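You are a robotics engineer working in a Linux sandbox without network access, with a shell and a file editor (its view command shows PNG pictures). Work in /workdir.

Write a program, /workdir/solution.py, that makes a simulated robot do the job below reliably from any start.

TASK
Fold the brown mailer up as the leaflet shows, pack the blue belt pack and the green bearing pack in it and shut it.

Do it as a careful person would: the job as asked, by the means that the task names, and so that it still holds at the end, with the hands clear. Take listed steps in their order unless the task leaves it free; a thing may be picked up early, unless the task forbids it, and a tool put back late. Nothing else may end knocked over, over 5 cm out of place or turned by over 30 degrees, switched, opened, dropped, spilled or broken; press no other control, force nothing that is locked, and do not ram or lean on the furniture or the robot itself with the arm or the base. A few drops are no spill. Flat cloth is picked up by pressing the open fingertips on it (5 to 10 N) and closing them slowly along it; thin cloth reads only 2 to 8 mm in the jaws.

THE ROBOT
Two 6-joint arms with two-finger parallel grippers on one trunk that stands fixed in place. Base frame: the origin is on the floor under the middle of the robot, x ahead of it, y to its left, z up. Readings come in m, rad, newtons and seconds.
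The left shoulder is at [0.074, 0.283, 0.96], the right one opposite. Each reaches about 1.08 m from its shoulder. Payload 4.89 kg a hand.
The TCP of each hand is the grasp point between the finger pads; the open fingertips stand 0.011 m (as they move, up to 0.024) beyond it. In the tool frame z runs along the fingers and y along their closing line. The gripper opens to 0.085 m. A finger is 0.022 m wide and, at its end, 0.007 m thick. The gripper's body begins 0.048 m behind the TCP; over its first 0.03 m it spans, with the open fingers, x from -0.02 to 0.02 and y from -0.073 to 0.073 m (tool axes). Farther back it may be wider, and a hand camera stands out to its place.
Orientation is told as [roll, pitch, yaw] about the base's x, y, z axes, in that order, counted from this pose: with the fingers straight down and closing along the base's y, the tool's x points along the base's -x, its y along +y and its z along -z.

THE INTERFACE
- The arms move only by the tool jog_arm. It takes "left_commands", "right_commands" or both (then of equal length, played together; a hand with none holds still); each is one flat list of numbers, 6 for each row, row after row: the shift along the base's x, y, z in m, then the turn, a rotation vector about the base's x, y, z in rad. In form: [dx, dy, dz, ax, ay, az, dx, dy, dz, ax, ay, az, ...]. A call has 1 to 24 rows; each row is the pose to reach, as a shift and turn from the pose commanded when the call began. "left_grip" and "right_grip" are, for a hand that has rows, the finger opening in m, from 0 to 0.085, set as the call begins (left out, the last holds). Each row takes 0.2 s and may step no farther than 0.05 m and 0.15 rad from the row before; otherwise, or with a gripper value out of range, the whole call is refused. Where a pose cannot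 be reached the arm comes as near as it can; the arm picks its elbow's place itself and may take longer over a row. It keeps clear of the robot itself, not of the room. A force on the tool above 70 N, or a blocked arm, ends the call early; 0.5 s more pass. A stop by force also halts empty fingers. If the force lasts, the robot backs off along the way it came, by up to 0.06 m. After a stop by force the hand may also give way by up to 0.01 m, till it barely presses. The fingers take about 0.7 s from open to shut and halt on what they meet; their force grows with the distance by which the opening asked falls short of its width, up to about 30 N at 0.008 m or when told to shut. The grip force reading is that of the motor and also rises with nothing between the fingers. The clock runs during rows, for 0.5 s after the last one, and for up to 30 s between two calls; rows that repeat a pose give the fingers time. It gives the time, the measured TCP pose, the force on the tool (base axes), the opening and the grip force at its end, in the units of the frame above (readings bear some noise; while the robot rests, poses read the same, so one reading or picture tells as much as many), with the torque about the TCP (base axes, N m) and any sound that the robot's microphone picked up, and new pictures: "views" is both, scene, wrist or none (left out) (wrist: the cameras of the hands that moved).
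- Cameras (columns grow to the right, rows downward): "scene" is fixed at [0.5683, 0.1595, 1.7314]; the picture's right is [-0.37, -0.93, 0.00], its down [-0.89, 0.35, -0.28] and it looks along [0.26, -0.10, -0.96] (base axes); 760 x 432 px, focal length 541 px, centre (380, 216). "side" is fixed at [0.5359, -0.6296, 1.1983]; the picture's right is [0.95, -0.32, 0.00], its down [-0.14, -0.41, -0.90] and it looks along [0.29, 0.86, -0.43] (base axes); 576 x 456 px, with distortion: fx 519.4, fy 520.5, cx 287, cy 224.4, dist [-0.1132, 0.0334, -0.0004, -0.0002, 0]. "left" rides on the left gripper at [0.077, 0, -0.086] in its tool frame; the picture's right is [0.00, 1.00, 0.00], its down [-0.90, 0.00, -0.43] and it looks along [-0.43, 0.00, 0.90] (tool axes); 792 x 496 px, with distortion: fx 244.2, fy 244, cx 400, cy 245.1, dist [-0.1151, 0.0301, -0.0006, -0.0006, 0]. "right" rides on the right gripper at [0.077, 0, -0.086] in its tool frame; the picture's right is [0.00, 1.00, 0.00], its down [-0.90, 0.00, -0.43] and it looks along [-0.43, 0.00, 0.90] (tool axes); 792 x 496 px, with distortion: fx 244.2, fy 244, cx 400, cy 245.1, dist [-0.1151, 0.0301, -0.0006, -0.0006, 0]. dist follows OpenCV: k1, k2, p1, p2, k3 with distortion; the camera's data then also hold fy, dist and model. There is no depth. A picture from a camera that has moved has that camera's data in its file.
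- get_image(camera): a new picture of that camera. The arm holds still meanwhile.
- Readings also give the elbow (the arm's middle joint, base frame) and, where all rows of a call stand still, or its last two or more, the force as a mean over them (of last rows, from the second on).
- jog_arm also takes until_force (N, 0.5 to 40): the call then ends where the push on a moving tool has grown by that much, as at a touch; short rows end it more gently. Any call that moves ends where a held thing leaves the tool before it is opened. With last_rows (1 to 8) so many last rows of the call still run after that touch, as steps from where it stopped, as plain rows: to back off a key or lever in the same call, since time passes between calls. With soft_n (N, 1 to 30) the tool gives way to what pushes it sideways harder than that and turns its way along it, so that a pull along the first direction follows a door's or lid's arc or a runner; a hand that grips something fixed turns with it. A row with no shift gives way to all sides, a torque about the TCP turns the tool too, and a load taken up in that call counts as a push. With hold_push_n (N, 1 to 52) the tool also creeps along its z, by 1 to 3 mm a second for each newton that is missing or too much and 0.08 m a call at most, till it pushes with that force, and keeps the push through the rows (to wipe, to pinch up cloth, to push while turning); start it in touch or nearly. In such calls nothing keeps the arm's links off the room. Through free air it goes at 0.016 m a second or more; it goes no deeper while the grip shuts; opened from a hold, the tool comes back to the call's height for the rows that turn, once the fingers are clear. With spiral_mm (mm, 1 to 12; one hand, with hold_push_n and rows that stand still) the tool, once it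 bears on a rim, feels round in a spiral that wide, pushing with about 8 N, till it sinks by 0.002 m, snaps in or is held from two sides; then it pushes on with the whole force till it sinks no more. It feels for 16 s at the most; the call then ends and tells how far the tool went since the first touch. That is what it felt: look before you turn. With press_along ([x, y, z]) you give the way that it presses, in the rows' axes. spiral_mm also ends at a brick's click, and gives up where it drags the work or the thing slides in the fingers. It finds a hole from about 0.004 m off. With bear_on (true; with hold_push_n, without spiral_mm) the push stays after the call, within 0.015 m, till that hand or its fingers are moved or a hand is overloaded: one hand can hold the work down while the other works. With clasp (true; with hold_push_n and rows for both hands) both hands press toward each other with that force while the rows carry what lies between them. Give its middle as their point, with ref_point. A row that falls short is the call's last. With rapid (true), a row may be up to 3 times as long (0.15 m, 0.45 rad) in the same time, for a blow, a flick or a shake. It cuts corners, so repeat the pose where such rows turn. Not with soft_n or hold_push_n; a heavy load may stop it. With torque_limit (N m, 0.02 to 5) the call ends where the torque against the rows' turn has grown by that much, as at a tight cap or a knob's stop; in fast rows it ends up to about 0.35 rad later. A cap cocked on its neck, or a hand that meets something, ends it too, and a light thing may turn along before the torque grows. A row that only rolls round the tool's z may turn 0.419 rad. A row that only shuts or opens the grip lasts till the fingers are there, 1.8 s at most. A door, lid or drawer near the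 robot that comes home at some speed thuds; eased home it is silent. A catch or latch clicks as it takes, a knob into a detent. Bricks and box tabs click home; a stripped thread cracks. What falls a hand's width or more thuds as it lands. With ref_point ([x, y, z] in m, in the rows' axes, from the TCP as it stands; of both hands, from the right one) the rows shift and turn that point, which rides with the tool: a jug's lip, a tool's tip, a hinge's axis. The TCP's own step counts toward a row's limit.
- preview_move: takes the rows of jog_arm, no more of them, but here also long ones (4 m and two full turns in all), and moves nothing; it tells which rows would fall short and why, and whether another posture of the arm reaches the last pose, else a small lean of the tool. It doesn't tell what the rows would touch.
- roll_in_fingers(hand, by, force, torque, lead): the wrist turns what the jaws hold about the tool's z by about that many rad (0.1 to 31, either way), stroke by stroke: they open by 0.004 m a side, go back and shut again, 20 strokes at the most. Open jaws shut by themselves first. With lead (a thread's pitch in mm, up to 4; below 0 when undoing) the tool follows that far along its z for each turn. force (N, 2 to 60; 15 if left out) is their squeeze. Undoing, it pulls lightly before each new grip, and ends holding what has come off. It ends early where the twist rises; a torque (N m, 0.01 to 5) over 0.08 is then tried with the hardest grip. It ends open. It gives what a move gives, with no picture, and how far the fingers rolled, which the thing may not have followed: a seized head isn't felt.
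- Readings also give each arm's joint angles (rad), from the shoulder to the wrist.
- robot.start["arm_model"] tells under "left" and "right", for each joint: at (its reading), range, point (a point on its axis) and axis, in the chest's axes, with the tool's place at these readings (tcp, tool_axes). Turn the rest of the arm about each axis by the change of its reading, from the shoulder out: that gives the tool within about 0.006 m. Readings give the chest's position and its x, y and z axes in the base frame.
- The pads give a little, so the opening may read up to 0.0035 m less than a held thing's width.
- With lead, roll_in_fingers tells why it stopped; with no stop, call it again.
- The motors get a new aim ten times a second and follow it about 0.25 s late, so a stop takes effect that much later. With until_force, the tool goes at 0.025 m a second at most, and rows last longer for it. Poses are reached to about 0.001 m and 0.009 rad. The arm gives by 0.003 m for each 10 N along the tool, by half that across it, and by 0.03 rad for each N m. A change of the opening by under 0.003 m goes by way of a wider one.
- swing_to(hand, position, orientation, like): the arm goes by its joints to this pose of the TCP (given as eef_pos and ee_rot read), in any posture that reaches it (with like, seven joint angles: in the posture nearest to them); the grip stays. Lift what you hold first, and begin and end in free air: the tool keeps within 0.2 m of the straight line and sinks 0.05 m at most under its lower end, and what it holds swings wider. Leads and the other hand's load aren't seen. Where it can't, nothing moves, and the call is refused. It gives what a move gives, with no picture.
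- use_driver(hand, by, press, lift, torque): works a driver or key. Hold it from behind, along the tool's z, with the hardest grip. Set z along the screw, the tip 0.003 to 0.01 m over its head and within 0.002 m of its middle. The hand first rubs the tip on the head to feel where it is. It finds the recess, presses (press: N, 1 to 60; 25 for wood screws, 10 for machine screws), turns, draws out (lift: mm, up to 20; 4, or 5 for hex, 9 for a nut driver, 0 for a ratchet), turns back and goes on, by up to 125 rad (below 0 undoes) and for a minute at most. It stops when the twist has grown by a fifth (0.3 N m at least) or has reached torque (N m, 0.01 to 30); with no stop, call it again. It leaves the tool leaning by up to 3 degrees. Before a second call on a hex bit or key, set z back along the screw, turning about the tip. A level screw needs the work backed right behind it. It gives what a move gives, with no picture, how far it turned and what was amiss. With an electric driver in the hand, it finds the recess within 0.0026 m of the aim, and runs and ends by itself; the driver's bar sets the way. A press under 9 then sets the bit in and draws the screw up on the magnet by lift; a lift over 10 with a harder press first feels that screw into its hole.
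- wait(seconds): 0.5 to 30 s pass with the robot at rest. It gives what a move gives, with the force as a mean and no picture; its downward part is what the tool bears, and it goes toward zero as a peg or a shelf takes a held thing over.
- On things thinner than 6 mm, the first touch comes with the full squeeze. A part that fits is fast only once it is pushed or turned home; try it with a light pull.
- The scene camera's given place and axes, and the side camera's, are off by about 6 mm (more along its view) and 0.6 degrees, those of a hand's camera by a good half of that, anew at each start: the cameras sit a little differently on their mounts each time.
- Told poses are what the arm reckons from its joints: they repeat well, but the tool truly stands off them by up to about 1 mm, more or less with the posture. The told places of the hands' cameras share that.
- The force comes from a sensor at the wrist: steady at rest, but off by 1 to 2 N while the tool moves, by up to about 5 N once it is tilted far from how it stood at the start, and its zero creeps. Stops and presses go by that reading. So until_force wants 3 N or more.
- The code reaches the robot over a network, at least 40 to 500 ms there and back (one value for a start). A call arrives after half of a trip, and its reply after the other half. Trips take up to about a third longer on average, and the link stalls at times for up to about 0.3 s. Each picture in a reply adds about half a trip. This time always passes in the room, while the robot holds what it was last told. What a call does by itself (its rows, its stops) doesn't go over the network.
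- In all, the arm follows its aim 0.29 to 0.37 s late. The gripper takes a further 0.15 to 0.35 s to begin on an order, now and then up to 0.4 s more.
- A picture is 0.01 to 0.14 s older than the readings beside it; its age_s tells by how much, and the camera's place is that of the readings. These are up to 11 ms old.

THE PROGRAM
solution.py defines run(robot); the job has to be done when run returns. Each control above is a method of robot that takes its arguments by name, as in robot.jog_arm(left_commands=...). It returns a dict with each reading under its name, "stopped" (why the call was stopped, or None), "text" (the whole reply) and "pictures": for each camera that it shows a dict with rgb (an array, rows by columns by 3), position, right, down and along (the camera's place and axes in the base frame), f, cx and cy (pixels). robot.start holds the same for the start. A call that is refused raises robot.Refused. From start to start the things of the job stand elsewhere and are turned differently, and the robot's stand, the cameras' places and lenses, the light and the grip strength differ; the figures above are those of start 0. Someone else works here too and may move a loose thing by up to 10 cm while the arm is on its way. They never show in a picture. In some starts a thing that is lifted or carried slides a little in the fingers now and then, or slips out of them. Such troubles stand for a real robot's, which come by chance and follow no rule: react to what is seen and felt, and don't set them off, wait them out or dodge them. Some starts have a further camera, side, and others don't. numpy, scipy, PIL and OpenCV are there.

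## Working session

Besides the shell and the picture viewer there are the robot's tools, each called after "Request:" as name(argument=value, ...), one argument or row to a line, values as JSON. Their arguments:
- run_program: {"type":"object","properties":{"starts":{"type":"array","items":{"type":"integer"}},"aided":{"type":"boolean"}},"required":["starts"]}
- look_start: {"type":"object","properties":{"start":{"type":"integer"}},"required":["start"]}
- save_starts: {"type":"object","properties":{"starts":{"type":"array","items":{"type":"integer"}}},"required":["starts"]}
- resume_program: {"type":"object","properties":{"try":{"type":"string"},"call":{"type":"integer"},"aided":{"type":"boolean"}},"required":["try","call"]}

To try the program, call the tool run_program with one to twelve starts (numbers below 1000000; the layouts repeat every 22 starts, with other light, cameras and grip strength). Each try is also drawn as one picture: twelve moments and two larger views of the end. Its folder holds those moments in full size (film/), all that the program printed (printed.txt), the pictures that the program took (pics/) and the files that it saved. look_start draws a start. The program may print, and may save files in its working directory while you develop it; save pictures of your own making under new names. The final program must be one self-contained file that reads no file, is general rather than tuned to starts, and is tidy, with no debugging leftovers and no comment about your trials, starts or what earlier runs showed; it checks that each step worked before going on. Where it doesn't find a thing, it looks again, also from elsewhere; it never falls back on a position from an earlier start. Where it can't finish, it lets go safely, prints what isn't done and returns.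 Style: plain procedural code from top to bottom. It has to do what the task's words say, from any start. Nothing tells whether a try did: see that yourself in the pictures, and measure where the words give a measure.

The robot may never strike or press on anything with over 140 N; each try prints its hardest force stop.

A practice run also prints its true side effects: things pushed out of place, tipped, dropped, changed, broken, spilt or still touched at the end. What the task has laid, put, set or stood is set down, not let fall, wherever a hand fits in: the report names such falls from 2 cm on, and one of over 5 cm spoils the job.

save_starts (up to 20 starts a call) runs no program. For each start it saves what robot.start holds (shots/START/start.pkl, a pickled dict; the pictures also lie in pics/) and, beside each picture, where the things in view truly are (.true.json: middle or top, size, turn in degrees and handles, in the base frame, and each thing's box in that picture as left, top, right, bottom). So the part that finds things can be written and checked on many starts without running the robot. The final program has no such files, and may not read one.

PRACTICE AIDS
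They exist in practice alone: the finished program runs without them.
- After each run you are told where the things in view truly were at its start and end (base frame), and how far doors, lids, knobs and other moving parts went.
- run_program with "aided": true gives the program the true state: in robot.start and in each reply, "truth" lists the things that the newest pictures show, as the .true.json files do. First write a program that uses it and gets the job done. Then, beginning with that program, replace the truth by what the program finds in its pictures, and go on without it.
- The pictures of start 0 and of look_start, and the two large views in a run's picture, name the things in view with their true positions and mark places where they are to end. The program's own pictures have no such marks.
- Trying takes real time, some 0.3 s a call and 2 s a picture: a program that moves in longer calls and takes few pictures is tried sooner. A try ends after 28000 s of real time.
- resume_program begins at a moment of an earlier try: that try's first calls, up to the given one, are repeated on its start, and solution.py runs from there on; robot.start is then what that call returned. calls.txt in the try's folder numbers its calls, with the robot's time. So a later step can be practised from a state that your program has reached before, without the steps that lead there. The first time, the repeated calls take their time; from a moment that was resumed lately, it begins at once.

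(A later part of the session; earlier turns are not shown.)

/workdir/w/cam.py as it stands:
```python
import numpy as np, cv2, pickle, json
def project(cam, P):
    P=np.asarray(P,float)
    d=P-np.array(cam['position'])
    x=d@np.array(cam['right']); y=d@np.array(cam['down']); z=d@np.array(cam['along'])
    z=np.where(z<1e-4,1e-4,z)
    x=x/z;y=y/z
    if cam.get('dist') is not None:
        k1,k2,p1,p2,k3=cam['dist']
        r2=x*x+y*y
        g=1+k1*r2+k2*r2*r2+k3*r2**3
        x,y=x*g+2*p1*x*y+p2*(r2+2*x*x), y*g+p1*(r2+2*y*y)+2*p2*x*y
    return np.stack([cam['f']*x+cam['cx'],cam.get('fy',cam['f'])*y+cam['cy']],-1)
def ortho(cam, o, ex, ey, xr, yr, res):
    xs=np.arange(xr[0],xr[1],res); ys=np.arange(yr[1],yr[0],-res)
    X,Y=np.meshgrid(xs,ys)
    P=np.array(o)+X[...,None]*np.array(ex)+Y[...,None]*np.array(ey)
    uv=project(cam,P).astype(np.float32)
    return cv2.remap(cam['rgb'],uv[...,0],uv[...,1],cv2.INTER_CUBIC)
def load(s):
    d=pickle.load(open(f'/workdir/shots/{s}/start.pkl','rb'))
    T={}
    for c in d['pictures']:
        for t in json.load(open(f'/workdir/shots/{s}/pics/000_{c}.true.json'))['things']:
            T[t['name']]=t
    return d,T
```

```bash
cd /workdir; sed -n 420,800p n/d_steps.py
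```

```text
    A 'stow' grip suits the box, after a 'shift' the pack is gripped anew, and a 'pull' only draws it from behind.
    The blue pack is stowed by its upper half, or the hand's knuckles would wedge between the long walls.
    """
    across = camera % 180 == 0
    depth, width = PACKS[name] if across else PACKS[name][::-1]
    grip = {'hand': h, 'camera': camera, 'tilt': tilt, 'use': 'shift', 'shift': 0, 'low': 3.5, 'width': width,
            'open': min(85, width + (12 if in_box(name) else 22)), 'azimuth': pack_place(name)[1]}
    apart = min(width - 16, 50)
    grips = [(120 + tilt, {**grip, 'use': 'pull', 'shift': -depth / 2 - 19 - tilt / 4, 'width': apart, 'open': apart})]
    if width < 80 and tilt < 45:
        grips += [(30 + tilt + width / 9, grip)] + [(44 + tilt, {**grip, 'shift': depth / 2 - 14})] * across
    if across == (name == 'blue') and not tilt:
        grips.append((0, {**grip, 'use': 'stow', 'low': 8 if across else 3.5}))
    return grips


def choose_grip(name):
    """The plainest grip on a pack that an arm can reach and that keeps the hand off the mailer."""
    middle, azimuth = pack_place(name)
    choices = []
    for h in ['left'] if table_beside() and not before_box(name) else HANDS:
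        detour = 100 * (SIDE[h] * middle[0] < -60 and not before_box(name)) - SIDE[h] * middle[0] / 99
        for camera in range(-270, 91, 90):
            for tilt in (0, 15, 25, 33, 41, 50) if -205 < azimuth + camera < 25 else ():
                choices += [(cost + detour, grip) for cost, grip in grips_on(name, h, camera, tilt)]
    for _, grip in sorted(choices, key=lambda c: c[0]):
        poses = [over_pack(grip, name, 0)] + ([pulled(grip, name)] if grip['use'] == 'pull' else [])
        if all(suits_arm(grip['hand'], pose) and clearance(pose, grip['open']) > 3 for pose in poses):
            return grip
    if in_box(name):
        return min(choices, key=lambda c: c[0])[1]
    raise GiveUp(f'the {name} pack lies where no hand can take it')


def held_place(name, grip):
    """Like pack_place, but with the azimuth counted from the end that the grip was chosen for."""
    middle, azimuth = pack_place(name)
    return middle, grip['azimuth'] + wrap(azimuth - grip['azimuth'], 180)


def over_pack(grip, name, back):
    p, R = grip_pose(grip, *held_place(name, grip), 3 * in_box(name))
    return p - back * R[:, 2], R


def pulled(grip, name):
    """Where the hand is when it has drawn the pack nearer."""
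    way = held_place(name, grip)[1] + grip['camera']
    return shifted(over_pack(grip, name, 0), (85 * cos(way), 85 * sin(way), 0))


def spot_from_above(name, grip, span):
    """Look at a pack from the hand over it. True if it lies about where it was thought to, and within reach."""
    _, place, yaw = S[name]
    S[name] = find_pack(take(grip['hand']), S['mailer'], name, place, span)
    return (S[name] and np.linalg.norm(S[name][1] - place) < 25 and abs(wrap(S[name][2] - yaw, 180)) < 12
            and reach_to_spare(grip['hand'], over_pack(grip, name, 0)) > 6)


def pick_up(name):
    """Come down on a pack, looking at it on the way, and grip it. Gives the grip, or None for a new try."""
    grip = choose_grip(name)
    h = grip['hand']
    back = next((d for d in (110, 85, 60) if reach_to_spare(h, over_pack(grip, name, d)) > 5), 40)
    hover = over_pack(grip, name, back)
    x, y, _ = to_mailer(hover[0])
    by_way_of = (SIDE[h] * 100, -150, 160) if before_box(name) else (SIDE[h] * max(abs(x), 230), min(y, 120), 150)
    way = [] if in_box(name) else [(to_base(by_way_of), hover[1])]
    go(h, way + [hover], 85)
    if spot_from_above(name, grip, 170):
        go(h, over_pack(grip, name, 32 + 30 * in_box(name)), grip['open'])
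        if spot_from_above(name, grip, 130) and go(h, [over_pack(grip, name, d) for d in (20, 0)], until_force=9):
            if grip['use'] == 'pull':
                go(h, pulled(grip, name), step=15)
                go(h, here(h, (0, 0, 45)), pause=0)
                S[name] = find_pack(take(h), S['mailer'], name, S[name][1], 170)
            else:
                set_grip(h, 0)
                if holding(grip):
                    return grip
        go(h, [here(h), here(h), here(h, (0, 0, 70))], grip['open'], pause=0)
    go(h, way + [home(h)])
    return None


def holding(grip):
    return -6 < opening_of(grip['hand']) - grip['width'] < 3


def carry(name, grip):
    """Set the pack down in the box or, if the grip does not allow that, beside it for a new grip."""
    h, s, stowing = grip['hand'], SIDE[grip['hand']], grip['use'] == 'stow'
    middle, azimuth = held_place(name, grip)
    camera = azimuth + grip['camera']
    if stowing:
        camera = -90 if name == 'green' else 0 if camera > -90 else -180
    else:
        camera = np.clip(camera, -170, -10)
    at = lambda x, y, z, a=camera - grip['camera']: grip_pose(grip, vec(x, y, 0), a, z)
    gate = (-20, -190) if before_box(name) else (s * 225, 25)
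    x, y, z = (*gate, -3) if not stowing else (0, -1.5, 4.5) if name == 'blue' else (0, -20, 0)
    if in_box(name):
        path = [at(*middle[:2], 22, azimuth)] + ([] if stowing else [at(0, 0, 75), at(x, y, 75)])
    elif before_box(name):
        path = [at(*middle[:2], 10, azimuth), at(*gate, 10)] + [at(x, -150, 10), at(x, -145, 75), at(x, y, 75)] * stowing
    else:
        wide = s * max(s * middle[0], 225)
        path = [at(*middle[:2], 10, azimuth), at(wide, min(middle[1], 200), 10, azimuth), at(*gate, 10)]
        if stowing:
            path += [at(s * 185, y, 10), at(s * 175, y, 75), at(x, y, 75)]
    if go(h, path + [at(x, y, 22 if stowing else 10)], carrying=True) and holding(grip):
        go(h, at(x, y, z), until_force=4, pause=0, carrying=True)
        if name == 'green' and stowing and tip_of(h)[2] > 16:
            go(h, [at(x, y, 22), at(x, y - 7, 22), at(x, y - 7, z)], until_force=4, pause=0, carrying=True)
    S[name] = (0, to_base((*tip_of(h)[:2], 16)), S['mailer']['yaw'] + camera - grip['camera'])
    go(h, here(h, (0, 0, 0.5)), grip['width'] + (5 if name == 'blue' else 8), pause=3)
    go(h, [here(h, (0, 0, max(0, 120 - tip_of(h)[2]))), home(h)])


def push_blue_back():
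    """With two fingers, which also set it straight, push the blue pack back to make room for the green one."""
    (x, y, _), azimuth = pack_place('blue')
    fingers = lambda y, z: tip((np.clip(x, -20, 20), y, z), lean(), 36)
    start = max(y - 40 - 30 * abs(sin(azimuth)), -41)
    go('left', [fingers(-20, 120), fingers(start, 70), fingers(start, 28)], 36)
    if go('left', fingers(start, 9), until_force=6, pause=0):
        go('left', fingers(-6, 9), step=12)
    go('left', [here('left', (0, -4, 1)), fingers(-16, 110), home('left')])


def lies_right(name):
    (x, y, _), azimuth = pack_place(name)
    length, width = PACKS[name]
    half_x = (length * cos(azimuth) + width * abs(sin(azimuth))) / 2
    half_y = (length * abs(sin(azimuth)) + width * cos(azimuth)) / 2
    return abs(x) + half_x < 78 and (y - half_y > 2 if name == 'blue' else y - half_y > -48 and y + half_y < 12)


def stow(name):
    for _ in range(10):
        if S[name] is None:
            seek_pack(name)
        (x, y, _), azimuth = pack_place(name)
        if in_box(name) and lies_right(name):
            return
        if name == 'blue' and abs(x) < 22 and 25 * abs(sin(azimuth)) - 7 < y < 55 and abs(azimuth) < 25:
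            push_blue_back()
        else:
            grip = pick_up(name)
            if grip is None:
                continue
            carry(name, grip)
        look()
        seek_pack(name)
    raise GiveUp(f'the {name} pack could not be laid in the box')


# ---------------------------------------------------------------- shutting

def on_lid(angle, along, before=0, x=0):
    """A point so far along the lid and before its inner face; the angle counts from upright."""
    return vec(x, 56.5 - along * sin(angle) - before * cos(angle), 59.5 + along * cos(angle) - before * sin(angle))


def lid_angle():
    return S['mailer']['back'] + S['mailer']['lid'] - 90


def hold_box(y):
    """The right hand holds the box down by its right roll."""
    finger = lambda x, z: tip((x, y, z), lean(20, 0, 0), offset=(-11, 0, 0))
    go('right', [finger(150, 120), finger(88, 85), finger(88, 70)], 0)
    bear_down('right', 18)


def free_box():
    ease_off('right')
    go('right', [here('right', (60, 0, 50)), home('right')])


def on_flap(lid, tilt, along):
    """The left jaws on the flap, their tips so far along it from its crease."""
    return tip(on_lid(lid, 109.5) + along * vec(0, -sin(tilt), cos(tilt)), rx(tilt) @ lean(camera=-180))


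def take_lid():
    """Raise the lid with open jaws astride its flap, and pinch it."""
    def astride(lid, tilt, depth, gap=0):
        point = on_lid(lid, 161) - depth * vec(0, -sin(tilt), cos(tilt)) - (28.5 - gap) * vec(0, cos(tilt), sin(tilt))
        return tip(point, rx(tilt) @ lean(camera=-180), 60)

    start = min(lid_angle(), -10)
    tilt = lambda lid: np.interp(lid, [-50, -10], [15, 0])
    approach = [astride(start, tilt(start), depth, 14) for depth in (-40, -25, 20)]
    go('left', [shifted(approach[0], (-120, -60, 10))] + approach[1:], 60)
    go('left', [astride(a, tilt(a), np.interp(a, [-45, -5], [20, 44])) for a in np.linspace(start, 0, 7)])
    go('left', on_flap(0, 0, -12), 24, step=12)
    set_grip('left', 0)
    if not 1.5 < opening_of('left') < 7:
        raise GiveUp('the lid was not caught')


def crease_wings():
    """While the left hand holds the lid, the right one wipes each wing flat; it springs back to square."""
    ease_off('right')
    go('right', [here('right', (50, -20, 40)), tip((150, -40, 135), lean(65, -90))], pause=0)
    for s in (1, -1):
        finger = lambda x, before: tip(on_lid(0, 74, before, s * x), lean(65, -90), offset=(-11, 0, 0))
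        go('right', [finger(145, 75), finger(145, 7)], pause=0)
        go('right', [finger(*p) for p in ((135, 8), (125, 16), (112, 28), (90, 34), (70, 34), (56, 26), (50, 16))], step=10)
        go('right', finger(48, 3), until_force=5, pause=0)
        go('right', [finger(50, 25), finger(56, 45), finger(56, 75)], step=15, pause=0)
    go('right', [tip((150, -40, 135), lean(65, -90)), home('right')])


def crease_flap():
    """Bend the flap far over, then bring the lid forward so that it stays near upright."""
    set_grip('left', 12)
    go('left', on_flap(0, 0, 4), pause=0)
    set_grip('left', 0)
    go('left', [on_flap(a, np.interp(a, [-62, 0], [58, 0]), 4) for a in range(-8, -63, -6)])
    go('left', [on_flap(a, np.interp(a, [-56, 0, 16], [58, 62, 70]), 4) for a in range(-56, 17, 8)])
    go('left', [on_flap(a, 64, 4) for a in (6, -4)], pause=0)
    set_grip('left', 40)
    go('left', [on_flap(-4, 64, 80), tip((-110, -60, 220), rx(30) @ lean(camera=-180)), home('left')])


def shut_lid():
    """One open finger brings the lid down while the other turns the flap in behind the front wall."""
    R = lean(camera=-180)
    rear = lambda y, z: tip((-20, y - 35, z), R, 70)
    behind = lambda lid, below, give=0: rear(*on_lid(lid, 109.5 - below, -1.5)[1:] - vec(0, give))
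    start = lid_angle()
    _, y, z = on_lid(start, 109.5)
    go('left', [tip((-170, 30, 225), R), rear(y + 14, max(z + 52, 200)), rear(y + 14, z - 22)], 85)
    go('left', [behind(a, 22) for a in np.linspace(start, 58, 8)], 78)
    go('left', here('left'), 70, pause=2)
    go('left', [behind(58, 50), behind(58, 76)], step=8)
    go('left', [behind(*p) for p in ((62, 76), (66, 74, 1.5), (72, 70, 3), (77, 67, 3.5), (80, 66, 3.5))], step=4)
    go('left', [behind(83, 56, 2), behind(88, 50)], step=5)
    go('left', rear(-2, 50), until_force=14, pause=0)
    go('left', [rear(-2, 130), tip((-170, -10, 200), R), home('left')])


# ---------------------------------------------------------------- the job

def fold_walls():
    side = 'left' if sideways() else 'right'
    fold(raise_back_wall, ['left'], 'the back wall', back=72, left_wing=18)
    hold_base('left', OTHER[side])
    fold(lambda: raise_front_wall(side), ['right'], 'the front wall', front=80)


def fold_all_ears():
    """Fold the four ears in and lift the left side. A mailer that lies sideways is turned on the way."""
    if sideways():
        fold_ears('right', 'left')
        lift_side('right', 'left')
        go('right', home('right'))
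        free_base('left', 'right')
        look()
        turn_mailer(STATIONS['right ears'])
        h = 'right'
    else:
        fold_ears('right', 'right')
        free_base('left', 'left')
        look()
        h = 'left'
    hold_base(OTHER[h], OTHER[h])
    fold_ears(h, h)
    if h == 'left':
        lift_side(h, h)
    right_walls(h)
    free_base(OTHER[h], OTHER[h])
    look(front=80, back=72)


def prepare_sides():
    if table_beside():
        turn_mailer(STATIONS['left roll'])
    hold_ears('right')
    fold(lambda: lean_lid_back('left'), ['left'], 'the lid', lid=-52)


def roll_left():
    roll_side('left', 'right')
    free_ears('right')
    if table_beside():
        move_box('left', STATIONS['right roll'], hold_push_n=2, press_along=[0, 0, -1])
        press('left', 8)
        go('right', home('right'))
    look('right')


def roll_right():
    lift_side('right', 'right')
    roll_side('right')
    press('left', 50, 7.5, pause=8)
    press('left', 8, 0)
    release_roll('right')
    if not table_beside():
        slide_onto_table()
    release_roll('left')
    look()


def pack_both():
    for name in PACKS:
        stow(name)


def crease_lid():
    hold_box(-42)
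    take_lid()
    crease_wings()
    hold_box(-30)
    crease_flap()
    free_box()
    S['mailer'] = {**S['mailer'], 'back': 90.0, 'lid': -5.0, 'flap': 58.0, 'left wing': 90.0, 'right wing': 90.0}
    look()
    if any(stands_out(S['shots'], S['mailer'], h + ' wing') for h in HANDS):
        raise GiveUp('a wing of the lid would not fold')


def is_shut():
    """Whether the lid is down, with neither its wings nor its flap left outside."""
    S['mailer'] = {**S['mailer'], 'back': 88.0, 'lid': 44.0, 'flap': 55.0}
    if not look(lid=92, flap=90) or lid_angle() < 85:
        return False
    for name in ('left wing', 'right wing', 'flap'):
        if stands_out(S['shots'], S['mailer'], name):
            raise GiveUp(f"the lid's {name} is outside")
    return True


def shut():
    for _ in range(3):
        hold_box(-15)
        shut_lid()
        free_box()
        if is_shut():
            return
    raise GiveUp('the lid would not stay shut')


def let_go():
    """Open the hands and take them up and away."""
    for h in HANDS:
        try:
            S['aim'][h] = measured(h)
            go(h, (S['aim'][h][0] + vec(0, 0, 2), S['aim'][h][1]), min(85, opening_of(h) + 20), pause=3)
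            p, R = measured(h)
            S['aim'][h] = p, R
            go(h, [(p - 50 * R[:, 2], R), (p - 50 * R[:, 2] + vec(-20, 0, 70), R)], until_force=15)
        except (GiveUp, S['robot'].Refused):
            print(f'The {h} hand could not be drawn back.')


def run(robot):
    S.update(robot=robot, reply=robot.start, clicks=0)
    S['aim'] = {h: measured(h) for h in HANDS}
    try:
        survey()
        feel_table()
        bring_to_edge()
        fold_walls()
        fold_all_ears()
        prepare_sides()
        roll_left()
        roll_right()
        pack_both()
        crease_lid()
        shut()
        print('The mailer is folded, packed and shut.')
    except (GiveUp, robot.Refused) as trouble:
        let_go()
        print(f'Not done, the mailer is not packed and shut: {trouble}.')
```

```bash
cd /workdir; cat n/b_see.py
```

```text
# ---------------------------------------------------------------- the mailer's shape

def rectangle(x0, x1, y0, y1):
    return [(x0, y0), (x1, y0), (x1, y1), (x0, y1)]


def make_panels():
    """Name -> (parent, a point of its crease, way it runs from there, outline on the flat blank)."""
    notch = [(10 * cos(a), -114.5 + 10 * sin(a)) for a in range(180, -1, -30)]
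    ear = [(0, 2.5), (47, 2.5), (51, 6), (51, 41), (27, 54), (0, 56)]
    wing = [(0, 2.5), (23, 12), (38, 30), (48, 50), (48, 83), (0, 102)]
    flap = [(77, 224), (77, 255), (74, 265.5), (66.5, 273), (56.5, 275.5)]
    panels = {
        'base': (None, None, None, rectangle(-93.3, 93.3, -56.5, 56.5)),
        'front': ('base', (0, -56.5), (0, -1), [(90, -114.5), (90, -56.5), (-90, -56.5), (-90, -114.5)] + notch),
        'back': ('base', (0, 56.5), (0, 1), rectangle(-90, 90, 56.5, 114.5)),
        'lid': ('back', (0, 114.5), (0, 1), rectangle(-82, 82, 114.5, 224)),
        'flap': ('lid', (0, 224), (0, 1), flap + [(-x, y) for x, y in flap[::-1]]),
    }
    for h, s in SIDE.items():
        for wall, e in (('front', -1), ('back', 1)):
            outline = [(s * (90 + r), e * (56.5 + d)) for r, d in ear]
            panels[f'{h} {wall} ear'] = (wall, (s * 90, 0), (s, 0), outline)
        panels[h + ' outer'] = ('base', (s * 93.3, 0), (s, 0), rectangle(s * 93.3, s * 151.3, -57, 57))
        panels[h + ' top'] = (h + ' outer', (s * 151.3, 0), (s, 0), rectangle(s * 151.3, s * 158.1, -55, 55))
        panels[h + ' inner'] = (h + ' top', (s * 158.1, 0), (s, 0), rectangle(s * 158.1, s * 213.3, -52.5, 52.5))
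        panels[h + ' wing'] = ('lid', (s * 82, 0), (s, 0), [(s * (82 + d), 114.5 + t) for d, t in wing])
    return panels


def make_rim(panels):
    """Points along the outlines: panel number, place, direction along the edge, direction out of the panel."""
    rows = []
    for i, (_, _, _, outline) in enumerate(panels.values()):
        a = np.array(outline, float)
        b = np.roll(a, -1, 0)
        sense = np.sign((a[:, 0] * b[:, 1] - a[:, 1] * b[:, 0]).sum())
        for p, q in zip(a, b):
            n = int(np.linalg.norm(q - p) / 4)
            t = unit(q - p)
            for k in range(n):
                rows.append([i, *(p + (q - p) * (k + 0.5) / n), 1.5, *t, 0, sense * t[1], -sense * t[0], 0])
    rows = np.array(rows)
    return rows[:, 0].astype(int), rows[:, 1:4], rows[:, 4:7], rows[:, 7:10]


PANELS = make_panels()
RIM = make_rim(PANELS)
CARD = (0.18, 0.29)


def flat_mailer(x, y, yaw):
    return {**dict.fromkeys(PANELS, 0.0), 'x': x, 'y': y, 'yaw': yaw, 'z': TABLE, 'roll': 0.0, 'pitch': 0.0}


def place_panels(q):
    """Turn and shift of each panel from the flat blank into the base frame."""
    placed = {}
    for name, (parent, point, way, _) in PANELS.items():
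        if parent is None:
            placed[name] = rz(q['yaw']) @ ry(q['roll']) @ rx(q['pitch']), vec(q['x'], q['y'], q['z'])
        else:
            R, t = placed[parent]
            fold = turn(q[name] * vec(way[1], -way[0], 0))
            c = vec(*point, 1.5)
            placed[name] = R @ fold, t + R @ (c - fold @ c)
    return np.array([p[0] for p in placed.values()]), np.array([p[1] for p in placed.values()])


# ---------------------------------------------------------------- pictures

def make_shot(name, picture):
    """A picture with its camera and the colour measures that the searches use."""
    rgb = cv2.GaussianBlur(picture['rgb'].astype(np.float32), (0, 0), 0.7)
    light = np.percentile(rgb[::4, ::4].max(2), 95)
    logs = np.log(rgb + 0.04 * light)
    dist = picture.get('dist')
    return {
        'name': name, 'rgb': rgb, 'bright': rgb.max(2) / light,
        'red': logs[..., 0] - logs[..., 1], 'yellow': logs[..., 1] - logs[..., 2],
        'position': 1000 * vec(*picture['position']),
        'axes': np.array([picture['right'], picture['down'], picture['along']], float).T,
        'focal': vec(picture['f'], picture.get('fy') or picture['f']),
        'centre': vec(picture['cx'], picture['cy']),
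        'dist': np.zeros(5) if dist is None else vec(*dist),
    }


def mount(shot, q):
    """The camera's place and axes, corrected for the way it sits on its mount."""
    e = vec(*(q.get((shot['name'], i), 0.0) for i in range(6)))
    return shot['position'] + shot['axes'] @ e[:3], shot['axes'] @ turn(e[3:])


def project(shot, q, points):
    """Pixels of points in the base frame, and whether each lies well before the lens."""
    position, axes = mount(shot, q)
    c = (points - position) @ axes
    depth = np.maximum(c[..., 2], 0.3 * np.linalg.norm(c[..., :2], axis=-1) + 1)
    x, y = c[..., 0] / depth, c[..., 1] / depth
    k1, k2, p1, p2, k3 = shot['dist']
    r2 = x * x + y * y
    g = 1 + r2 * (k1 + r2 * (k2 + r2 * k3))
    u = x * g + 2 * p1 * x * y + p2 * (r2 + 2 * x * x)
    v = y * g + p1 * (r2 + 2 * y * y) + 2 * p2 * x * y
    return np.stack([u, v], -1) * shot['focal'] + shot['centre'], depth == c[..., 2]


def sample(image, pixels, outside=np.nan):
    grid = pixels.astype(np.float32)
    flat = grid.ndim == 2
    out = cv2.remap(image, grid[None] if flat else grid, None, cv2.INTER_LINEAR, borderValue=(outside,) * 3)
    return out[0] if flat else out


def table_grid(x0, x1, y0, y1, step, z):
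    x, y = np.meshgrid(np.arange(x0, x1, step), np.arange(y0, y1, step))
    return np.stack([x, y, np.full_like(x, z)], -1)


def from_above(shot, q, grid, key):
    pixels, ahead = project(shot, q, grid)
    pixels[~ahead] = -9
    return sample(shot[key], pixels)


def silhouette(shot, q):
    """Mask of the mailer in a picture, at twice the picture's size."""
    rows, cols = shot['red'].shape
    mask = np.zeros((2 * rows, 2 * cols), np.uint8)
    R, t = place_panels(q)
    for i, (_, _, _, outline) in enumerate(PANELS.values()):
        a = np.array(outline, float)
        ring = (a[:, None] + (np.roll(a, -1, 0) - a)[:, None] * np.arange(8)[:, None] / 8).reshape(-1, 2)
        for z in (0, 1.5, 3):
            pixels = project(shot, q, np.c_[ring, np.full(len(ring), z)] @ R[i].T + t[i])[0]
            cv2.fillPoly(mask, [np.round(16 * (2 * pixels + 0.5)).astype(np.int32)], 255, shift=4)
    return mask


def learn_card(shot, q):
    """Note the card's colour in this camera, from where the mailer is known to lie."""
    inside = cv2.erode(silhouette(shot, q)[::2, ::2], np.ones((7, 7))) > 0
    inside &= shot['bright'] > 0.35
    if inside.sum() < 500:
        return False
    S['card', shot['name']] = np.median(shot['red'][inside]), np.median(shot['yellow'][inside])
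    return True


def cardness(shot):
    """About 1 on card, 0 on the room behind it, not a number where it is too dark to tell."""
    if 'card' not in shot:
        red0, yellow0 = S['card', shot['name']]
        red, yellow = shot['red'] - red0, shot['yellow'] - yellow0
        off_hue = np.maximum(np.abs(0.85 * red - 0.53 * yellow) - 0.09, 0)
        card = np.clip(1 + (red + yellow) / 0.42, 0, 1) - off_hue / 0.12
        card[(shot['bright'] < 0.27) & (card < 0.5)] = np.nan
        shot['card'] = np.clip(card, 0, 1).astype(np.float32)
    return shot['card']


def match_outline(shot, q, reach):
    """Pair points of the mailer's expected outline with the nearest edge of card in the picture."""
    panel, flat, along, out = RIM
    R, t = place_panels(q)
    R, t = R[panel], t[panel]
    points = np.einsum('nij,nj->ni', R, flat) + t
    pixels, ahead = project(shot, q, points)
    step = lambda d: project(shot, q, points + np.einsum('nij,nj->ni', R, d))[0] - pixels
    tangent = step(along)
    length = np.linalg.norm(tangent, axis=1) + 1e-9
    normal = tangent[:, ::-1] * [1, -1] / length[:, None]
    normal *= np.where((normal * step(out)).sum(1) < 0, -1, 1)[:, None]
    face = step(np.tile(vec(0, 0, 1.5), (len(flat), 1)))
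    sign = np.where((normal * face).sum(1) < 0, -1, 1)[:, None]
    flat, pixels = flat + sign * vec(0, 0, 1.5), pixels + sign * face
    mask = silhouette(shot, q)
    free = lambda d: sample(mask, 2 * (pixels + d * normal) + 0.5, 255) < 64
    keep = ahead & free(1.5) & free(3.5) & (length > 0.2)
    panel, flat, pixels, normal, length = panel[keep], flat[keep], pixels[keep], normal[keep], length[keep]
    if not keep.any():
        return None
    offsets = np.arange(-reach - 4, reach + 5.0)
    profile = sample(cardness(shot), pixels[:, None] + offsets[:, None] * normal[:, None])
    n = len(offsets) - 7
    window = np.stack([profile[:, i:i + n] for i in range(8)])
    inner, outer = window[:2].mean(0), window[6:].mean(0)
    half = (inner + outer) / 2
    edge = (window[3] >= half) & (window[4] < half) & (inner > 0.6) & (inner - outer > 0.3)
    place = offsets[:n] + 1.5 + np.clip((window[2:6] - outer) / np.maximum(inner - outer, 0.1), 0, 1).sum(0)
    edge &= np.isfinite(place)
    best = np.where(edge, np.abs(place), np.inf).argmin(1)
    rows = np.arange(len(best))
    found = edge[rows, best]
    visible = np.isfinite(profile[:, reach:reach + 9]).all(1)
    goal = (pixels * normal).sum(1) + place[rows, best]
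    return {'panel': panel[found], 'flat': flat[found], 'normal': normal[found], 'goal': goal[found],
            'weight': np.minimum(length[found], 1), 'visible': visible.sum()}


def misfit(matches, q):
    R, t = place_panels(q)
    out = []
    for shot, m in matches:
        points = np.einsum('nij,nj->ni', R[m['panel']], m['flat']) + t[m['panel']]
        out.append((project(shot, q, points)[0] * m['normal']).sum(1) - m['goal'])
    return np.concatenate(out)


def fit_mailer(shots, guess, slack, reaches=(30, 22, 16, 10, 6, 4, 3)):
    """Fit the values named in slack to the outlines in the shots.

    Gives the new values, the share of the outline that agrees, and the doubt left in each value.
    """
    q = dict(guess)
    names = list(slack)
    firmness = 1 / vec(*slack.values()) ** 2
    for reach in reaches:
        matches = [(shot, match_outline(shot, q, reach)) for shot in shots]
        matches = [(shot, m) for shot, m in matches if m and len(m['goal'])]
        if not matches:
            return dict(guess), 0.0, dict(slack)
        error = misfit(matches, q)
        slope = np.stack([(misfit(matches, {**q, k: q.get(k, 0.0) + 0.05}) - error) / 0.05 for k in names], 1)
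        drift = vec(*(q.get(k, 0.0) - guess.get(k, 0.0) for k in names))
        weights = np.concatenate([m['weight'] for _, m in matches]) / 4
        change = np.zeros(len(names))
        for scale in (reach / 2, reach / 3, reach / 4, reach / 4):
            w = weights / (1 + ((error + slope @ change) / scale) ** 2) ** 2 / max(1, scale)
            normal = slope.T @ (slope * w[:, None]) + np.diag(firmness)
            change = -np.linalg.solve(normal, slope.T @ (w * error) + firmness * drift)
        for k, d in zip(names, change):
            q[k] = q.get(k, 0.0) + d
    agree = (np.abs(error + slope @ change) < 2).sum() / max(sum(m['visible'] for _, m in matches), 30)
    return q, agree, dict(zip(names, np.sqrt(np.diag(np.linalg.inv(normal)))))


def stands_out(shots, q, name):
    """Whether a panel that should be folded in is seen standing out beyond the rest of the mailer."""
    grown = lambda mask, n: cv2.dilate(mask, np.ones((n, n))) > 0
    for angle in range(-60, 61, 15):
        inside, around = [], []
        for shot in shots:
            rest, whole = (silhouette(shot, {**q, name: a})[::2, ::2] for a in (q[name], angle))
            beyond = ~grown(rest, 7) & np.isfinite(cardness(shot))
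            inside += list(cardness(shot)[beyond & (whole > 0)])
            around += list(cardness(shot)[beyond & grown(whole, 21) & (whole == 0)])
        if min(len(inside), len(around)) > 200 and np.mean(inside) - np.mean(around) > 0.62:
            return True
    return False


def spot_blank(shot):
    """Rough place of the flat blank: the best match of its shape with what is brown."""
    step, half = 5.0, 64
    grid = table_grid(-100, 1400, -900, 1000, step, TABLE + 3)
    red, yellow = (np.nan_to_num(from_above(shot, {}, grid, k)) for k in ('red', 'yellow'))
    brown = np.clip(np.minimum(1.6 * red, yellow), -0.2, 0.5).astype(np.float32)
    best = (-1, None)
    for yaw in range(-180, 180, 5):
        shape = np.zeros((2 * half + 1,) * 2, np.uint8)
        for _, _, _, outline in PANELS.values():
            corners = np.array(outline, float) @ rz(yaw)[:2, :2].T / step + half
            cv2.fillPoly(shape, [np.round(corners).astype(np.int32)], 1)
        margin = cv2.dilate(shape, np.ones((13, 13))) - shape
        inside = shape - cv2.erode(shape, np.ones((13, 13)))
        pattern = (inside / inside.sum() - margin / margin.sum()).astype(np.float32)
        _, score, _, (i, j) = cv2.minMaxLoc(cv2.matchTemplate(brown, pattern, cv2.TM_CCORR))
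        if score > best[0]:
            best = (score, flat_mailer(*grid[j + half, i + half, :2], yaw))
    return best[1] if best[0] > 0.12 else None


def find_edge(shots, q):
    """The table's edge before the flat blank: the yaw that faces it squarely, and a point on it."""
    grid = table_grid(-420, 420, -340, 160, 2.0, 0.0) @ rz(q['yaw']).T + vec(q['x'], q['y'], q['z'])
    points = []
    for shot in shots:
        pixels, ahead = project(shot, q, grid)
        pixels[~ahead] = -9
        blank = sample(cv2.dilate(silhouette(shot, q), np.ones((13, 13))), 2 * pixels, 0) > 0
        tint = cv2.blur(shot['red'] + shot['yellow'], (3, 3))
        tint, bright = sample(tint, pixels), sample(shot['bright'], pixels)
        beside = (cv2.dilate(blank.astype(np.uint8), np.ones((31, 31))) > 0) & ~blank & (bright > 0.3)
        if beside.sum() < 200:
            continue
        grey = np.percentile(tint[beside], 35)
        table = (tint < grey + 0.14) & (bright > 0.3) & ~blank
        beyond = (tint >= grey + 0.14) & (bright > 0.12) & ~blank
        rim = table[4:-4] & table[6:-2] & table[8:] & ~table[3:-5] & beyond[2:-6] & beyond[:-8]
        points.append((grid[4:-4] + grid[3:-5])[rim][:, :2] / 2)
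    points = np.concatenate(points or [np.zeros((0, 2))])
    if len(points) < 60:
        return None
    best = (0, None, None)
    for yaw in q['yaw'] + np.arange(-50, 50, 0.5):
        depth = points @ vec(-sin(yaw), cos(yaw))
        votes = np.convolve(np.bincount(((depth - depth.min()) / 2).astype(int)), [1, 1, 1], 'same')
        if votes.max() > best[0]:
            best = (votes.max(), yaw, np.abs(depth - depth.min() - 2 * votes.argmax() - 1) < 4)
    votes, yaw, on_line = best
    middle = points[on_line].mean(0)
    _, spread, axes = np.linalg.svd(points[on_line] - middle, full_matrices=False)
    if votes < 60 or spread[0] / np.sqrt(votes) < 50:
        return None
    return yaw + wrap(np.degrees(np.arctan2(axes[0, 1], axes[0, 0])) - yaw, 180), middle


PACKS = {'blue': (110, 45), 'green': (75, 40)}
PACK_HEIGHT = 16


def pack_pattern(name, yaw, step):
    """Weights that pick out a pack's coloured band and its white half against their surroundings."""
    length, width = PACKS[name]
    n = int(np.hypot(length + 70, width + 70) / 2 / step) + 1
    x, y = np.meshgrid(*[np.arange(-n, n + 1) * step] * 2)
    u, v = x * cos(yaw) + y * sin(yaw), y * cos(yaw) - x * sin(yaw)
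    box = lambda a, v0, v1: np.clip(np.minimum(a - abs(u), np.minimum(v - v0, v1 - v)) / step + 0.5, 0, 1)
    grown = lambda d: box(length / 2 + d, -width / 2 - d, width / 2 + d)
    mean = lambda a: a / a.sum()
    band, white = box(length / 2, 1.5, width / 2), box(length / 2, -width / 2, 1.5)
    colour = mean(band) - mean(grown(9) - band) - 2 * mean(grown(35) - grown(18))
    light = mean(white) - mean(box(length / 2 + 9, -width / 2 - 9, 1.5) - white)
    return colour.astype(np.float32), light.astype(np.float32)


def match_pack(shot, q, name, grid, yaws):
    """Best match of a pack's top in a grid of points: score, place, yaw."""
    step = grid[0, 1, 0] - grid[0, 0, 0]
    red, yellow, bright = (from_above(shot, q, grid, k) for k in ('red', 'yellow', 'bright'))
    red0, yellow0 = S.get(('card', shot['name']), CARD)
    red, yellow = np.nan_to_num(red - red0 + CARD[0]), np.nan_to_num(yellow - yellow0 + CARD[1])
    tint = -(red + yellow) if name == 'blue' else 2 * np.minimum(-red, yellow)
    tint = np.clip(tint - 0.15, 0, 0.55).astype(np.float32)
    pale = (np.log(np.fmax(bright, 0.3)) - np.abs(red) - np.abs(yellow)).astype(np.float32)
    best = (0.0, None, None)
    for yaw in yaws:
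        colour, light = pack_pattern(name, yaw, step)
        a = cv2.filter2D(tint, -1, colour, borderType=cv2.BORDER_REPLICATE)
        b = cv2.filter2D(pale, -1, light, borderType=cv2.BORDER_REPLICATE)
        score = np.sqrt(np.maximum(a, 0) * np.clip(b if step > 3 else 0.4 * b + 0.25, 0, 0.6))
        j, i = np.unravel_index(score.argmax(), score.shape)
        if score[j, i] > best[0]:
            best = (score[j, i], grid[j, i], yaw)
    return best


def find_pack(shots, q, name, middle, span):
    """Place and yaw of a pack that lies within span of a point, by the shots that agree best; or None."""
    around = lambda p, r, step: table_grid(p[0] - r, p[0] + r, p[1] - r, p[1] + r, step, q['z'] + PACK_HEIGHT + 1)
    found = []
    for shot in shots:
        score, place, yaw = match_pack(shot, q, name, around(middle, span, 4.0), range(0, 360, 12))
        if score > 0.08:
            found.append(match_pack(shot, q, name, around(place, 100, 2.0), yaw + np.arange(-9, 10, 3))
                         + (shot['name'] in HANDS,))
    found = [f for f in found if f[0] > 0.16]
    if not found:
        return None
    groups = [[g for g in found if np.linalg.norm(g[1] - f[1]) < 30] for f in found]
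    group = max(groups, key=lambda g: sum(f[0] ** 2 for f in g))
    return max(group, key=lambda f: (f[3], f[0]))[:3]
```

```bash
cd /workdir; cat n/dry.py; cat n/z_dev.py; cat mk; cat lg; ls runs | tail -20
```

```text
# offline dry run of the new program: kinematics only, perception replaced by truth.  python3 n/dry.py 0,1,2
import sys,os,inspect,traceback; sys.path.insert(0,'/workdir/w'); os.chdir('/tmp')
from kin import Arm,Rot
import cam as C
for f in('a_base','b_see','c_move','d_steps'): exec(compile(open('/workdir/n/%s.py'%f).read(),f,'exec'))
SK={'jog_arm','move_box','move','go','both','<lambda>','set_grip','press','bear_down','ease_off','fold','<listcomp>'}
def caps(A):
    x,R,P,Ax=A.fk(A.q); w2=P[4]+Ax[4]*((P[5]-P[4])@Ax[4]); el=P[2]+Ax[1]*((P[1]-P[2])@Ax[1]); z=R[:,2]
    L=[(P[1],el,.06),(el,P[2],.06),(P[2],P[3],.045),(P[3]-.04*unit(P[4]-P[3]),P[4],.045),(P[4]-.05*unit(w2-P[4]),w2,.045),(w2-.05*z,x-.07*z,.042),(x-.09*z+.075*R[:,0],x-.09*z,.025),(x-.06*z-.05*R[:,1],x-.06*z+.05*R[:,1],.02)]
    t=np.linspace(0,1,7)[:,None]
    return np.vstack([a+(b-a)*t for a,b,r in L]),np.repeat([r for a,b,r in L],7)
def boxd(P,r,lo,hi): return (np.linalg.norm(np.maximum(np.maximum(lo-P,P-hi),0),axis=1)-r).min()
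def clear(A,h):
    (P,r),(Q,q)=caps(A[h]),caps(A[OTHER[h]])
    arm=(np.linalg.norm(P[:,None]-Q,axis=2)-r[:,None]-q).min()
    beam=min(boxd(P[14:],r[14:],vec(-.1,-.56,.74),vec(.165,.56,.8)),boxd(P[14:],r[14:],vec(-.03,-.03,0),vec(.03,.03,1.8)),*(boxd(P[21:],r[21:],vec(0,y-.06,.8),vec(.12,y+.06,1.03)) for y in(-.42,.42)),(np.linalg.norm(P[28:,None]-P[:7],axis=2)-r[28:,None]-.06).min())
    c=vec(*LEAF['centre']); L=(P-c)@rz(LEAF['yaw']); sl=np.linspace(-1,1,9)
    leaf=min(boxd(L,r,vec(-.21,.075*t-.01,.142*t-.018),vec(.21,.075,.142*t+.018)) for t in sl)
    box=9
    if 'mailer' in S:
        Rr,tt=place_panels(S['mailer']); M=(np.einsum('nij,nj->ni',Rr[RIM[0][::4]],RIM[1][::4])+tt[RIM[0][::4]])/1000
        box=(np.linalg.norm(P[14:35,None]-M,axis=2)-r[14:35,None]).min()
    return arm,beam,leaf,box
class Fake:
    class Refused(Exception): pass
    def __init__(s,d):
        s.A={h:Arm(h) for h in HANDS}
        for h in HANDS: s.A[h].q=np.array(d[h+'_joint angles'])[[0,1,3,4,5,6]]
        s.c={h:(np.array(d[h+'_eef_pos']),Rot.from_euler('xyz',d[h+'_ee_rot']).as_matrix()@DOWN) for h in HANDS}
        s.w={h:.085 for h in HANDS}; s.bad={}; s.start=s.rep(); s.t=0; s.n=0; s.tt={}
    def rep(s,stopped=None,text=''):
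        r=dict(stopped=stopped,text=text)
        for h in HANDS:
            p,R=s.c[h]; r[h+'_eef_pos']=p; r[h+'_ee_rot']=Rot.from_matrix(R@DOWN.T).as_euler('xyz'); r[h+'_force']=np.zeros(3); r[h+'_grip_width']=s.w[h]
        return r
    def jog_arm(s,**k):
        st=[f.function for f in inspect.stack(0)]; fn=[f for f in st if f not in SK][0]; s.n+=1; stopped=None; t0=s.t
        for h in HANDS:
            if h+'_commands' not in k: continue
            w=k.get(h+'_grip',s.w[h]); assert 0<=w<=.085,(fn,w); s.w[h]=w; p0,Q=s.c[h]; rows=np.reshape(k[h+'_commands'],(-1,6)); assert 1<=len(rows)<=24
            if w==0: s.w[h]={'hold_ears':.005,'wrap_side':.01,'take_lid':.003,'turn_mailer':.003,'pick_up':S.get('gw',0)/1000}.get(fn,0)
            d=np.diff(np.vstack([np.zeros(6),rows]),axis=0)
            if np.linalg.norm(d[:,:3],axis=1).max()>.05 or np.linalg.norm(d[:,3:],axis=1).max()>.15: print('  ROW TOO LONG',fn,np.linalg.norm(d[:,:3],axis=1).max(),np.linalg.norm(d[:,3:],axis=1).max())
            if 'until_force' in k and ('bear_down' in st or fn=='feel_table' or fn=='latch_side'): rows=rows[-1:]*.5; stopped='touch'
            s.t=t0+.2*len(rows)+.8+(np.linalg.norm(d[:,:3],axis=1).sum()/.025 if 'until_force' in k else 0)
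            for row in rows:
                s.c[h]=(p0+row[:3],Rot.from_rotvec(row[3:]).as_matrix()@Q); e,a=s.A[h].to(*s.c[h],n=1); q=s.A[h].q
                if e>.002 and os.environ.get('V'): print('   far',fn,h,np.round(to_mailer(1000*s.c[h][0])),round(e*1000),round(reach_to_spare(h,(1000*s.c[h][0],s.c[h][1]))),np.round(q,2))
                v=[-max(e*1000,a*300),q[2],abs(np.sin(q[4])),np.minimum(q-s.A[h].rng[:,0],s.A[h].rng[:,1]-q)[[0,1,2,3,4,5]].min(),s.A[h].fk(q)[2][3:,2].min()-.74,*clear(s.A,h)]
                b=s.bad.setdefault((fn,h[0]),[(9,)]*9)
                for i,x in enumerate(v):
                    if x<b[i][0]: b[i]=(x,'%s %s q%s'%(s.n,np.round(to_mailer(1000*s.c[h][0])).astype(int) if 'mailer' in S else '',np.round(np.degrees(q)).astype(int)))
        s.tt[fn]=s.tt.get(fn,0)+s.t-t0
        return s.rep(stopped,'click' if fn=='latch_side' else '')
def take(*c): return []
def stands_out(*a): return False

def learn_card(*a): return True
if os.environ.get('X'): exec(os.environ['X'])
def find_blank():
    m=T['brown mailer']; S['mailer']=flat_mailer(m['centre'][0]*1000,m['centre'][1]*1000,m['yaw']); return None
def calibrate(s,h): return {**S['mailer'],'z':740.},1
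def find_edge(s,q): return EDGE
def look(*h,**e):
    S['shots']=[]; S['mailer']={**S['mailer'],**{k.replace('_',' '):v for k,v in e.items()}}; return True
def find_pack(shots,q,name,*a):
    if S.get(name): return S[name]
    t=[v for k,v in T.items() if k.startswith(name+' b')][0]; return 1,1000*vec(*t['centre']),t['yaw']
_pb=push_blue_back
def push_blue_back(): _pb(); S['blue']=(1,to_base((0,27,16)),S['mailer']['yaw'])
_cg=choose_grip
def choose_grip(name):
    g=_cg(name); S['gw']=g['width']; print('  ',name,np.round(pack_place(name)[0][:2]),round(pack_place(name)[1]),g and [v if isinstance(v,str) else round(v) for v in g.values()]); return g
for n in eval('[%s]'%sys.argv[1]):
    d,T=C.load(n); S.clear(); f=Fake(d); n%=22
    EDGE=(0,vec(600,10)) if n in(9,12) else (-90,vec(660 if n in(16,18) else 610,0))
    LEAF=T.get('mailer leaflet') or dict(centre=[1.12,.1,.883],yaw=-90); print('START',n)
    try: run(f)
    except Exception: traceback.print_exc()
    print('  t',round(f.t),'calls',f.n)
    for k,v in f.bad.items():
        o=[n+'=%.2f'%x[0]+(' @'+x[1]+'\n         ' if os.environ.get('W') else '') for n,x,l in zip('far elbow wrist limit low arm beam leaf box'.split(),v,(-1,.25,.25,.1,.06,.02,.03,.02,.02)) if x[0]<l]
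        if o: print('    ',*k,' '.join(o).rstrip())
    if len(sys.argv)>2: print({k:round(v) for k,v in f.tt.items()})

# ======== DEV LAYER ========
import inspect as _insp, pickle as _pk, time as _tm, base64 as _b64
_L=open('log.txt','w'); _D=[]; _T={}; _N=[0]
_NM={'front wall':'front','back wall':'back','lid':'lid','tuck flap':'flap'}
for _h in HANDS: _NM.update({_h+' outer wall':_h+' outer',_h+' wall top':_h+' top',_h+' inner wall':_h+' inner',_h+' front ear':_h+' front ear',_h+' back ear':_h+' back ear',_h+' lid wing':_h+' wing'})
_SH={v:(''.join(w[0] for w in v.split()) if ' ' in v else v) for v in _NM.values()}
def _log(*a): print(*a,file=_L); _L.flush()
_SKIP={'move','go','both','<lambda>','jog_arm','get_image','take','<listcomp>','set_grip','_w','fold','_look','_where','_fp'}
def _where():
    f=[x for x in _insp.stack(0)[1:] if x.function not in _SKIP]
    return f[0].function if f[0].function not in('press','bear_down','ease_off') else f[0].function[:4]+'/'+[x.function for x in f if x.function not in('press','bear_down','ease_off')][0]
def _truth(r):
    T={t['name']:t for t in r.get('truth') or []}; _T.update(T); return T
def _tq(T):
    if 'brown mailer' not in T: return None
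    m=T['brown mailer']; a=m['yaw']; A=[(0,0)]; B=[m['centre'][:2]]
    for k,p in {'left outer wall':(-93.3,0),'right outer wall':(93.3,0),'front wall':(0,-56.5),'back wall':(0,56.5)}.items():
        if 'brown mailer '+k in T: A.append(p); B.append(T['brown mailer '+k]['pivot'][:2])
    A=vec(*A); B=1000*vec(*B)
    if len(A)>2:
        a0=A-A.mean(0); b0=B-B.mean(0); a=float(np.clip(np.degrees(np.arctan2((a0[:,0]*b0[:,1]-a0[:,1]*b0[:,0]).sum(),(a0*b0).sum())),a-.5,a+.5))
    return (B-A@rz(a)[:2,:2].T).mean(0),a,m['tilt']
def _tline(T,est=False):
    s=''; t=_tq(T)
    if t and 'mailer' in S: s+='off(%.1f %.1f %.1f t%d)'%(*to_mailer(vec(*t[0],740))[:2],wrap(t[1]-S['mailer']['yaw']),t[2])
    for k,v in _NM.items():
        if 'brown mailer '+k in T:
            a=T['brown mailer '+k]['now']; e=S['mailer'][v] if est else a
            if abs(e-a)>5 or v in('front','back') or abs(a)>3 and not (80<a<95 and (v.endswith(('ear','outer')) or est)): s+=' %s=%.0f'%(_SH[v],a)+('(%.0f)'%e if abs(e-a)>2.5 else '')
    return s
class _Proxy:
    def __init__(s,r): s.r=r; s.start=r.start; s.Refused=r.Refused; s.seen={}
    def get_image(s,camera,quiet=False):
        r=s.r.get_image(camera=camera); _N[0]+=1; s.seen.update(_truth(r)); p=r['pictures'][camera]
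        cv2.imwrite('d%03d_%s.png'%(_N[0],camera),p['rgb'][...,::-1])
        _D.append(dict(n=_N[0],c=camera,cam={k:v for k,v in p.items() if k!='rgb'},truth=r.get('truth'),where=_where(),est=S.get('mailer')))
        _pk.dump(_D,open('data.pkl','wb')); return r
    def jog_arm(s,**k):
        r=s.r.jog_arm(**k); _N[0]+=1; old=S['reply']; S['reply']=r; w=_where(); s.seen={}
        t='#%d %.0fs %s'%(_N[0],r['time_s'],w); hs=[h for h in HANDS if h+'_commands' in k]
        for h in hs: t+=' %s(%.1f %.1f %.1f) F(%.0f %.0f %.0f) w%.1f/%.0f'%(h[0].upper(),*tip_of(h),*(frame()[0].T@vec(*r[h+'_force'])),opening_of(h),r[h+'_grip_force']) if 'mailer' in S else ''
        x=[l for l in r['text'].split('\n') if not l.startswith(('left_','right_','time_s','chest','stops so far','left joints','right joints'))]
        t+=' '+' | '.join('TOUCH' if 'by as much as was asked' in l else l[:150] for l in x)
        if w in WATCH and _AID:
            s.get_image(hs[0]); t+='  >#%d '%_N[0]+_tline(s.seen)
        _log(t); return r
_look0=look
def _look(*a,**k):
    try: ok=_look0(*a,**k)
    finally: _D[-1]['fit']=S['mailer']
    _log('   LOOK #%d %s ok=%d a=%.2f (%.0f %.0f %.1f)'%(_N[0],_where(),ok,S['agree'],S['mailer']['x'],S['mailer']['y'],S['mailer']['yaw']),_tline(S['robot'].seen,True) if _AID else ' '.join('%s=%.0f'%(_SH[k],S['mailer'][k]) for k in _SH if abs(S['mailer'][k])>4 and (' ' not in k or not 80<S['mailer'][k]<96))); return ok
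look=_look
_fp0=find_pack
def _fp(shots,q,name,*a):
    f=_fp0(shots,q,name,*a); t=[v for k,v in _T.items() if k.startswith(name+' b')]
    _log('   PACK',name,len(shots),f and '%.2f (%.0f %.0f) %.0f'%(f[0],*to_mailer(f[1])[:2],wrap(f[2]-S['mailer']['yaw'],180)),t and 'true (%.0f %.0f %.0f) %.0f'%(*to_mailer(1000*vec(*t[0]['centre'])),wrap(t[0]['yaw']-S['mailer']['yaw'],180))); return f
find_pack=_fp
_cg0=choose_grip
def choose_grip(name):
    g=_cg0(name); _log('   GRIP',g and list(g.values())); return g
_STEPS=[l.strip()[:-2] for l in _insp.getsource(run).split('\n') if l.startswith(' '*8) and l.strip().endswith('()') and 'let_go' not in l] if 0 else STEPNAMES
def _wrapstep(name):
    f=globals()[name]
    def _w():
        global RESUME
        if RESUME:
            if RESUME[0]!=name: return
            S.update(_pk.loads(_b64.b64decode(RESUME[2]))); _N[0]=RESUME[1]; RESUME=None
        st=_b64.b64encode(_pk.dumps({k:v for k,v in S.items() if k not in('robot','shots','survey','reply')}|{'reply':{k:v for k,v in S['reply'].items() if k not in('pictures','truth')}})).decode()
        open('states.txt','a').write('%s %d %s\n'%(name,_N[0],st)); _log('== %s call %d'%(name,_N[0]),'edge %.1f %.1f %.1f'%station() if 'edge' in S else '')
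        if name==STOP: raise SystemExit
        f()
    globals()[name]=_w
for _n in _STEPS: _wrapstep(_n)
_run0=run; _lg0=let_go
def let_go():
    import sys; _log('GIVE UP',repr(sys.exc_info()[1]))
    for c in('scene','left','right'): S['robot'].get_image(c)
    _log(_tline(S['robot'].seen)); _lg0()
def run(robot):
    global _AID
    _AID='truth' in robot.start or RESUME is not None and AIDED
    try: _run0(_Proxy(robot))
    except SystemExit: pass
    except Exception:
        import traceback; _log(traceback.format_exc())
    _log('END cpu %.0f'%_tm.process_time())
#!/usr/bin/env python3
# mk [final] [watch=a,b] [stop=step] [resume=run:step]
import sys,re,os,subprocess
os.chdir('/workdir'); o=dict(a.split('=') if '=' in a else (a,1) for a in sys.argv[1:])
s=''.join(open('n/'+f).read() for f in('a_base.py','b_see.py','c_move.py','d_steps.py'))
if 'final' not in o:
    steps=re.findall(r'^        (\w+)\(\)$',s[s.index('def run('):],re.M); steps.remove('let_go'); res=None
    if 'resume' in o:
        r,st=o['resume'].split(':'); l=[l.split() for l in open('runs/%s/states.txt'%r) if l.split()[0]==st][0]; res=(st,int(l[1]),l[2]); print('resume',r,'call',l[1])
    s+=(open(o['x']).read() if 'x' in o else '')+'\nSTEPNAMES=%r\nWATCH=%r\nSTOP=%r\nRESUME=%r\nAIDED=True\n'%(steps,o.get('watch','').split(','),o.get('stop'),res)+open('n/z_dev.py').read()
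open('solution.py','w').write(s); subprocess.run('python3 -m py_compile solution.py; python3 w/chk.py solution.py',shell=True)
#!/bin/bash
# lg run_start [from-regex] [lines] [grep]
d=/workdir/runs/$1; [ -z "$1" ] && d=$(ls -dt /workdir/runs/* | head -1); echo $d; sed -E "s/(left|right) joints allow a turn about the tool's z of: \[[^]]*\]( \| )?//g; s/; the commanded pose is now the measured one//; s/ (lt|rt)=9[1-3]//g; s/ (li|ri)=8[6-8]//g" $d/log.txt | cut -c1-210 | sed -n "/${2:-.}/,\$p" | grep -E "${4:-.}" | head -${3:-200}; cut -c1-200 $d/printed.txt | tail -1
045_start10
046_start10
047_start23
047_start25
047_start26
047_start27
047_start29
047_start30
047_start32
047_start33
047_start35
047_start39
047_start40
047_start41
048_start10
049_start26
050_start12
050_start31
050_start34
050_start9
```

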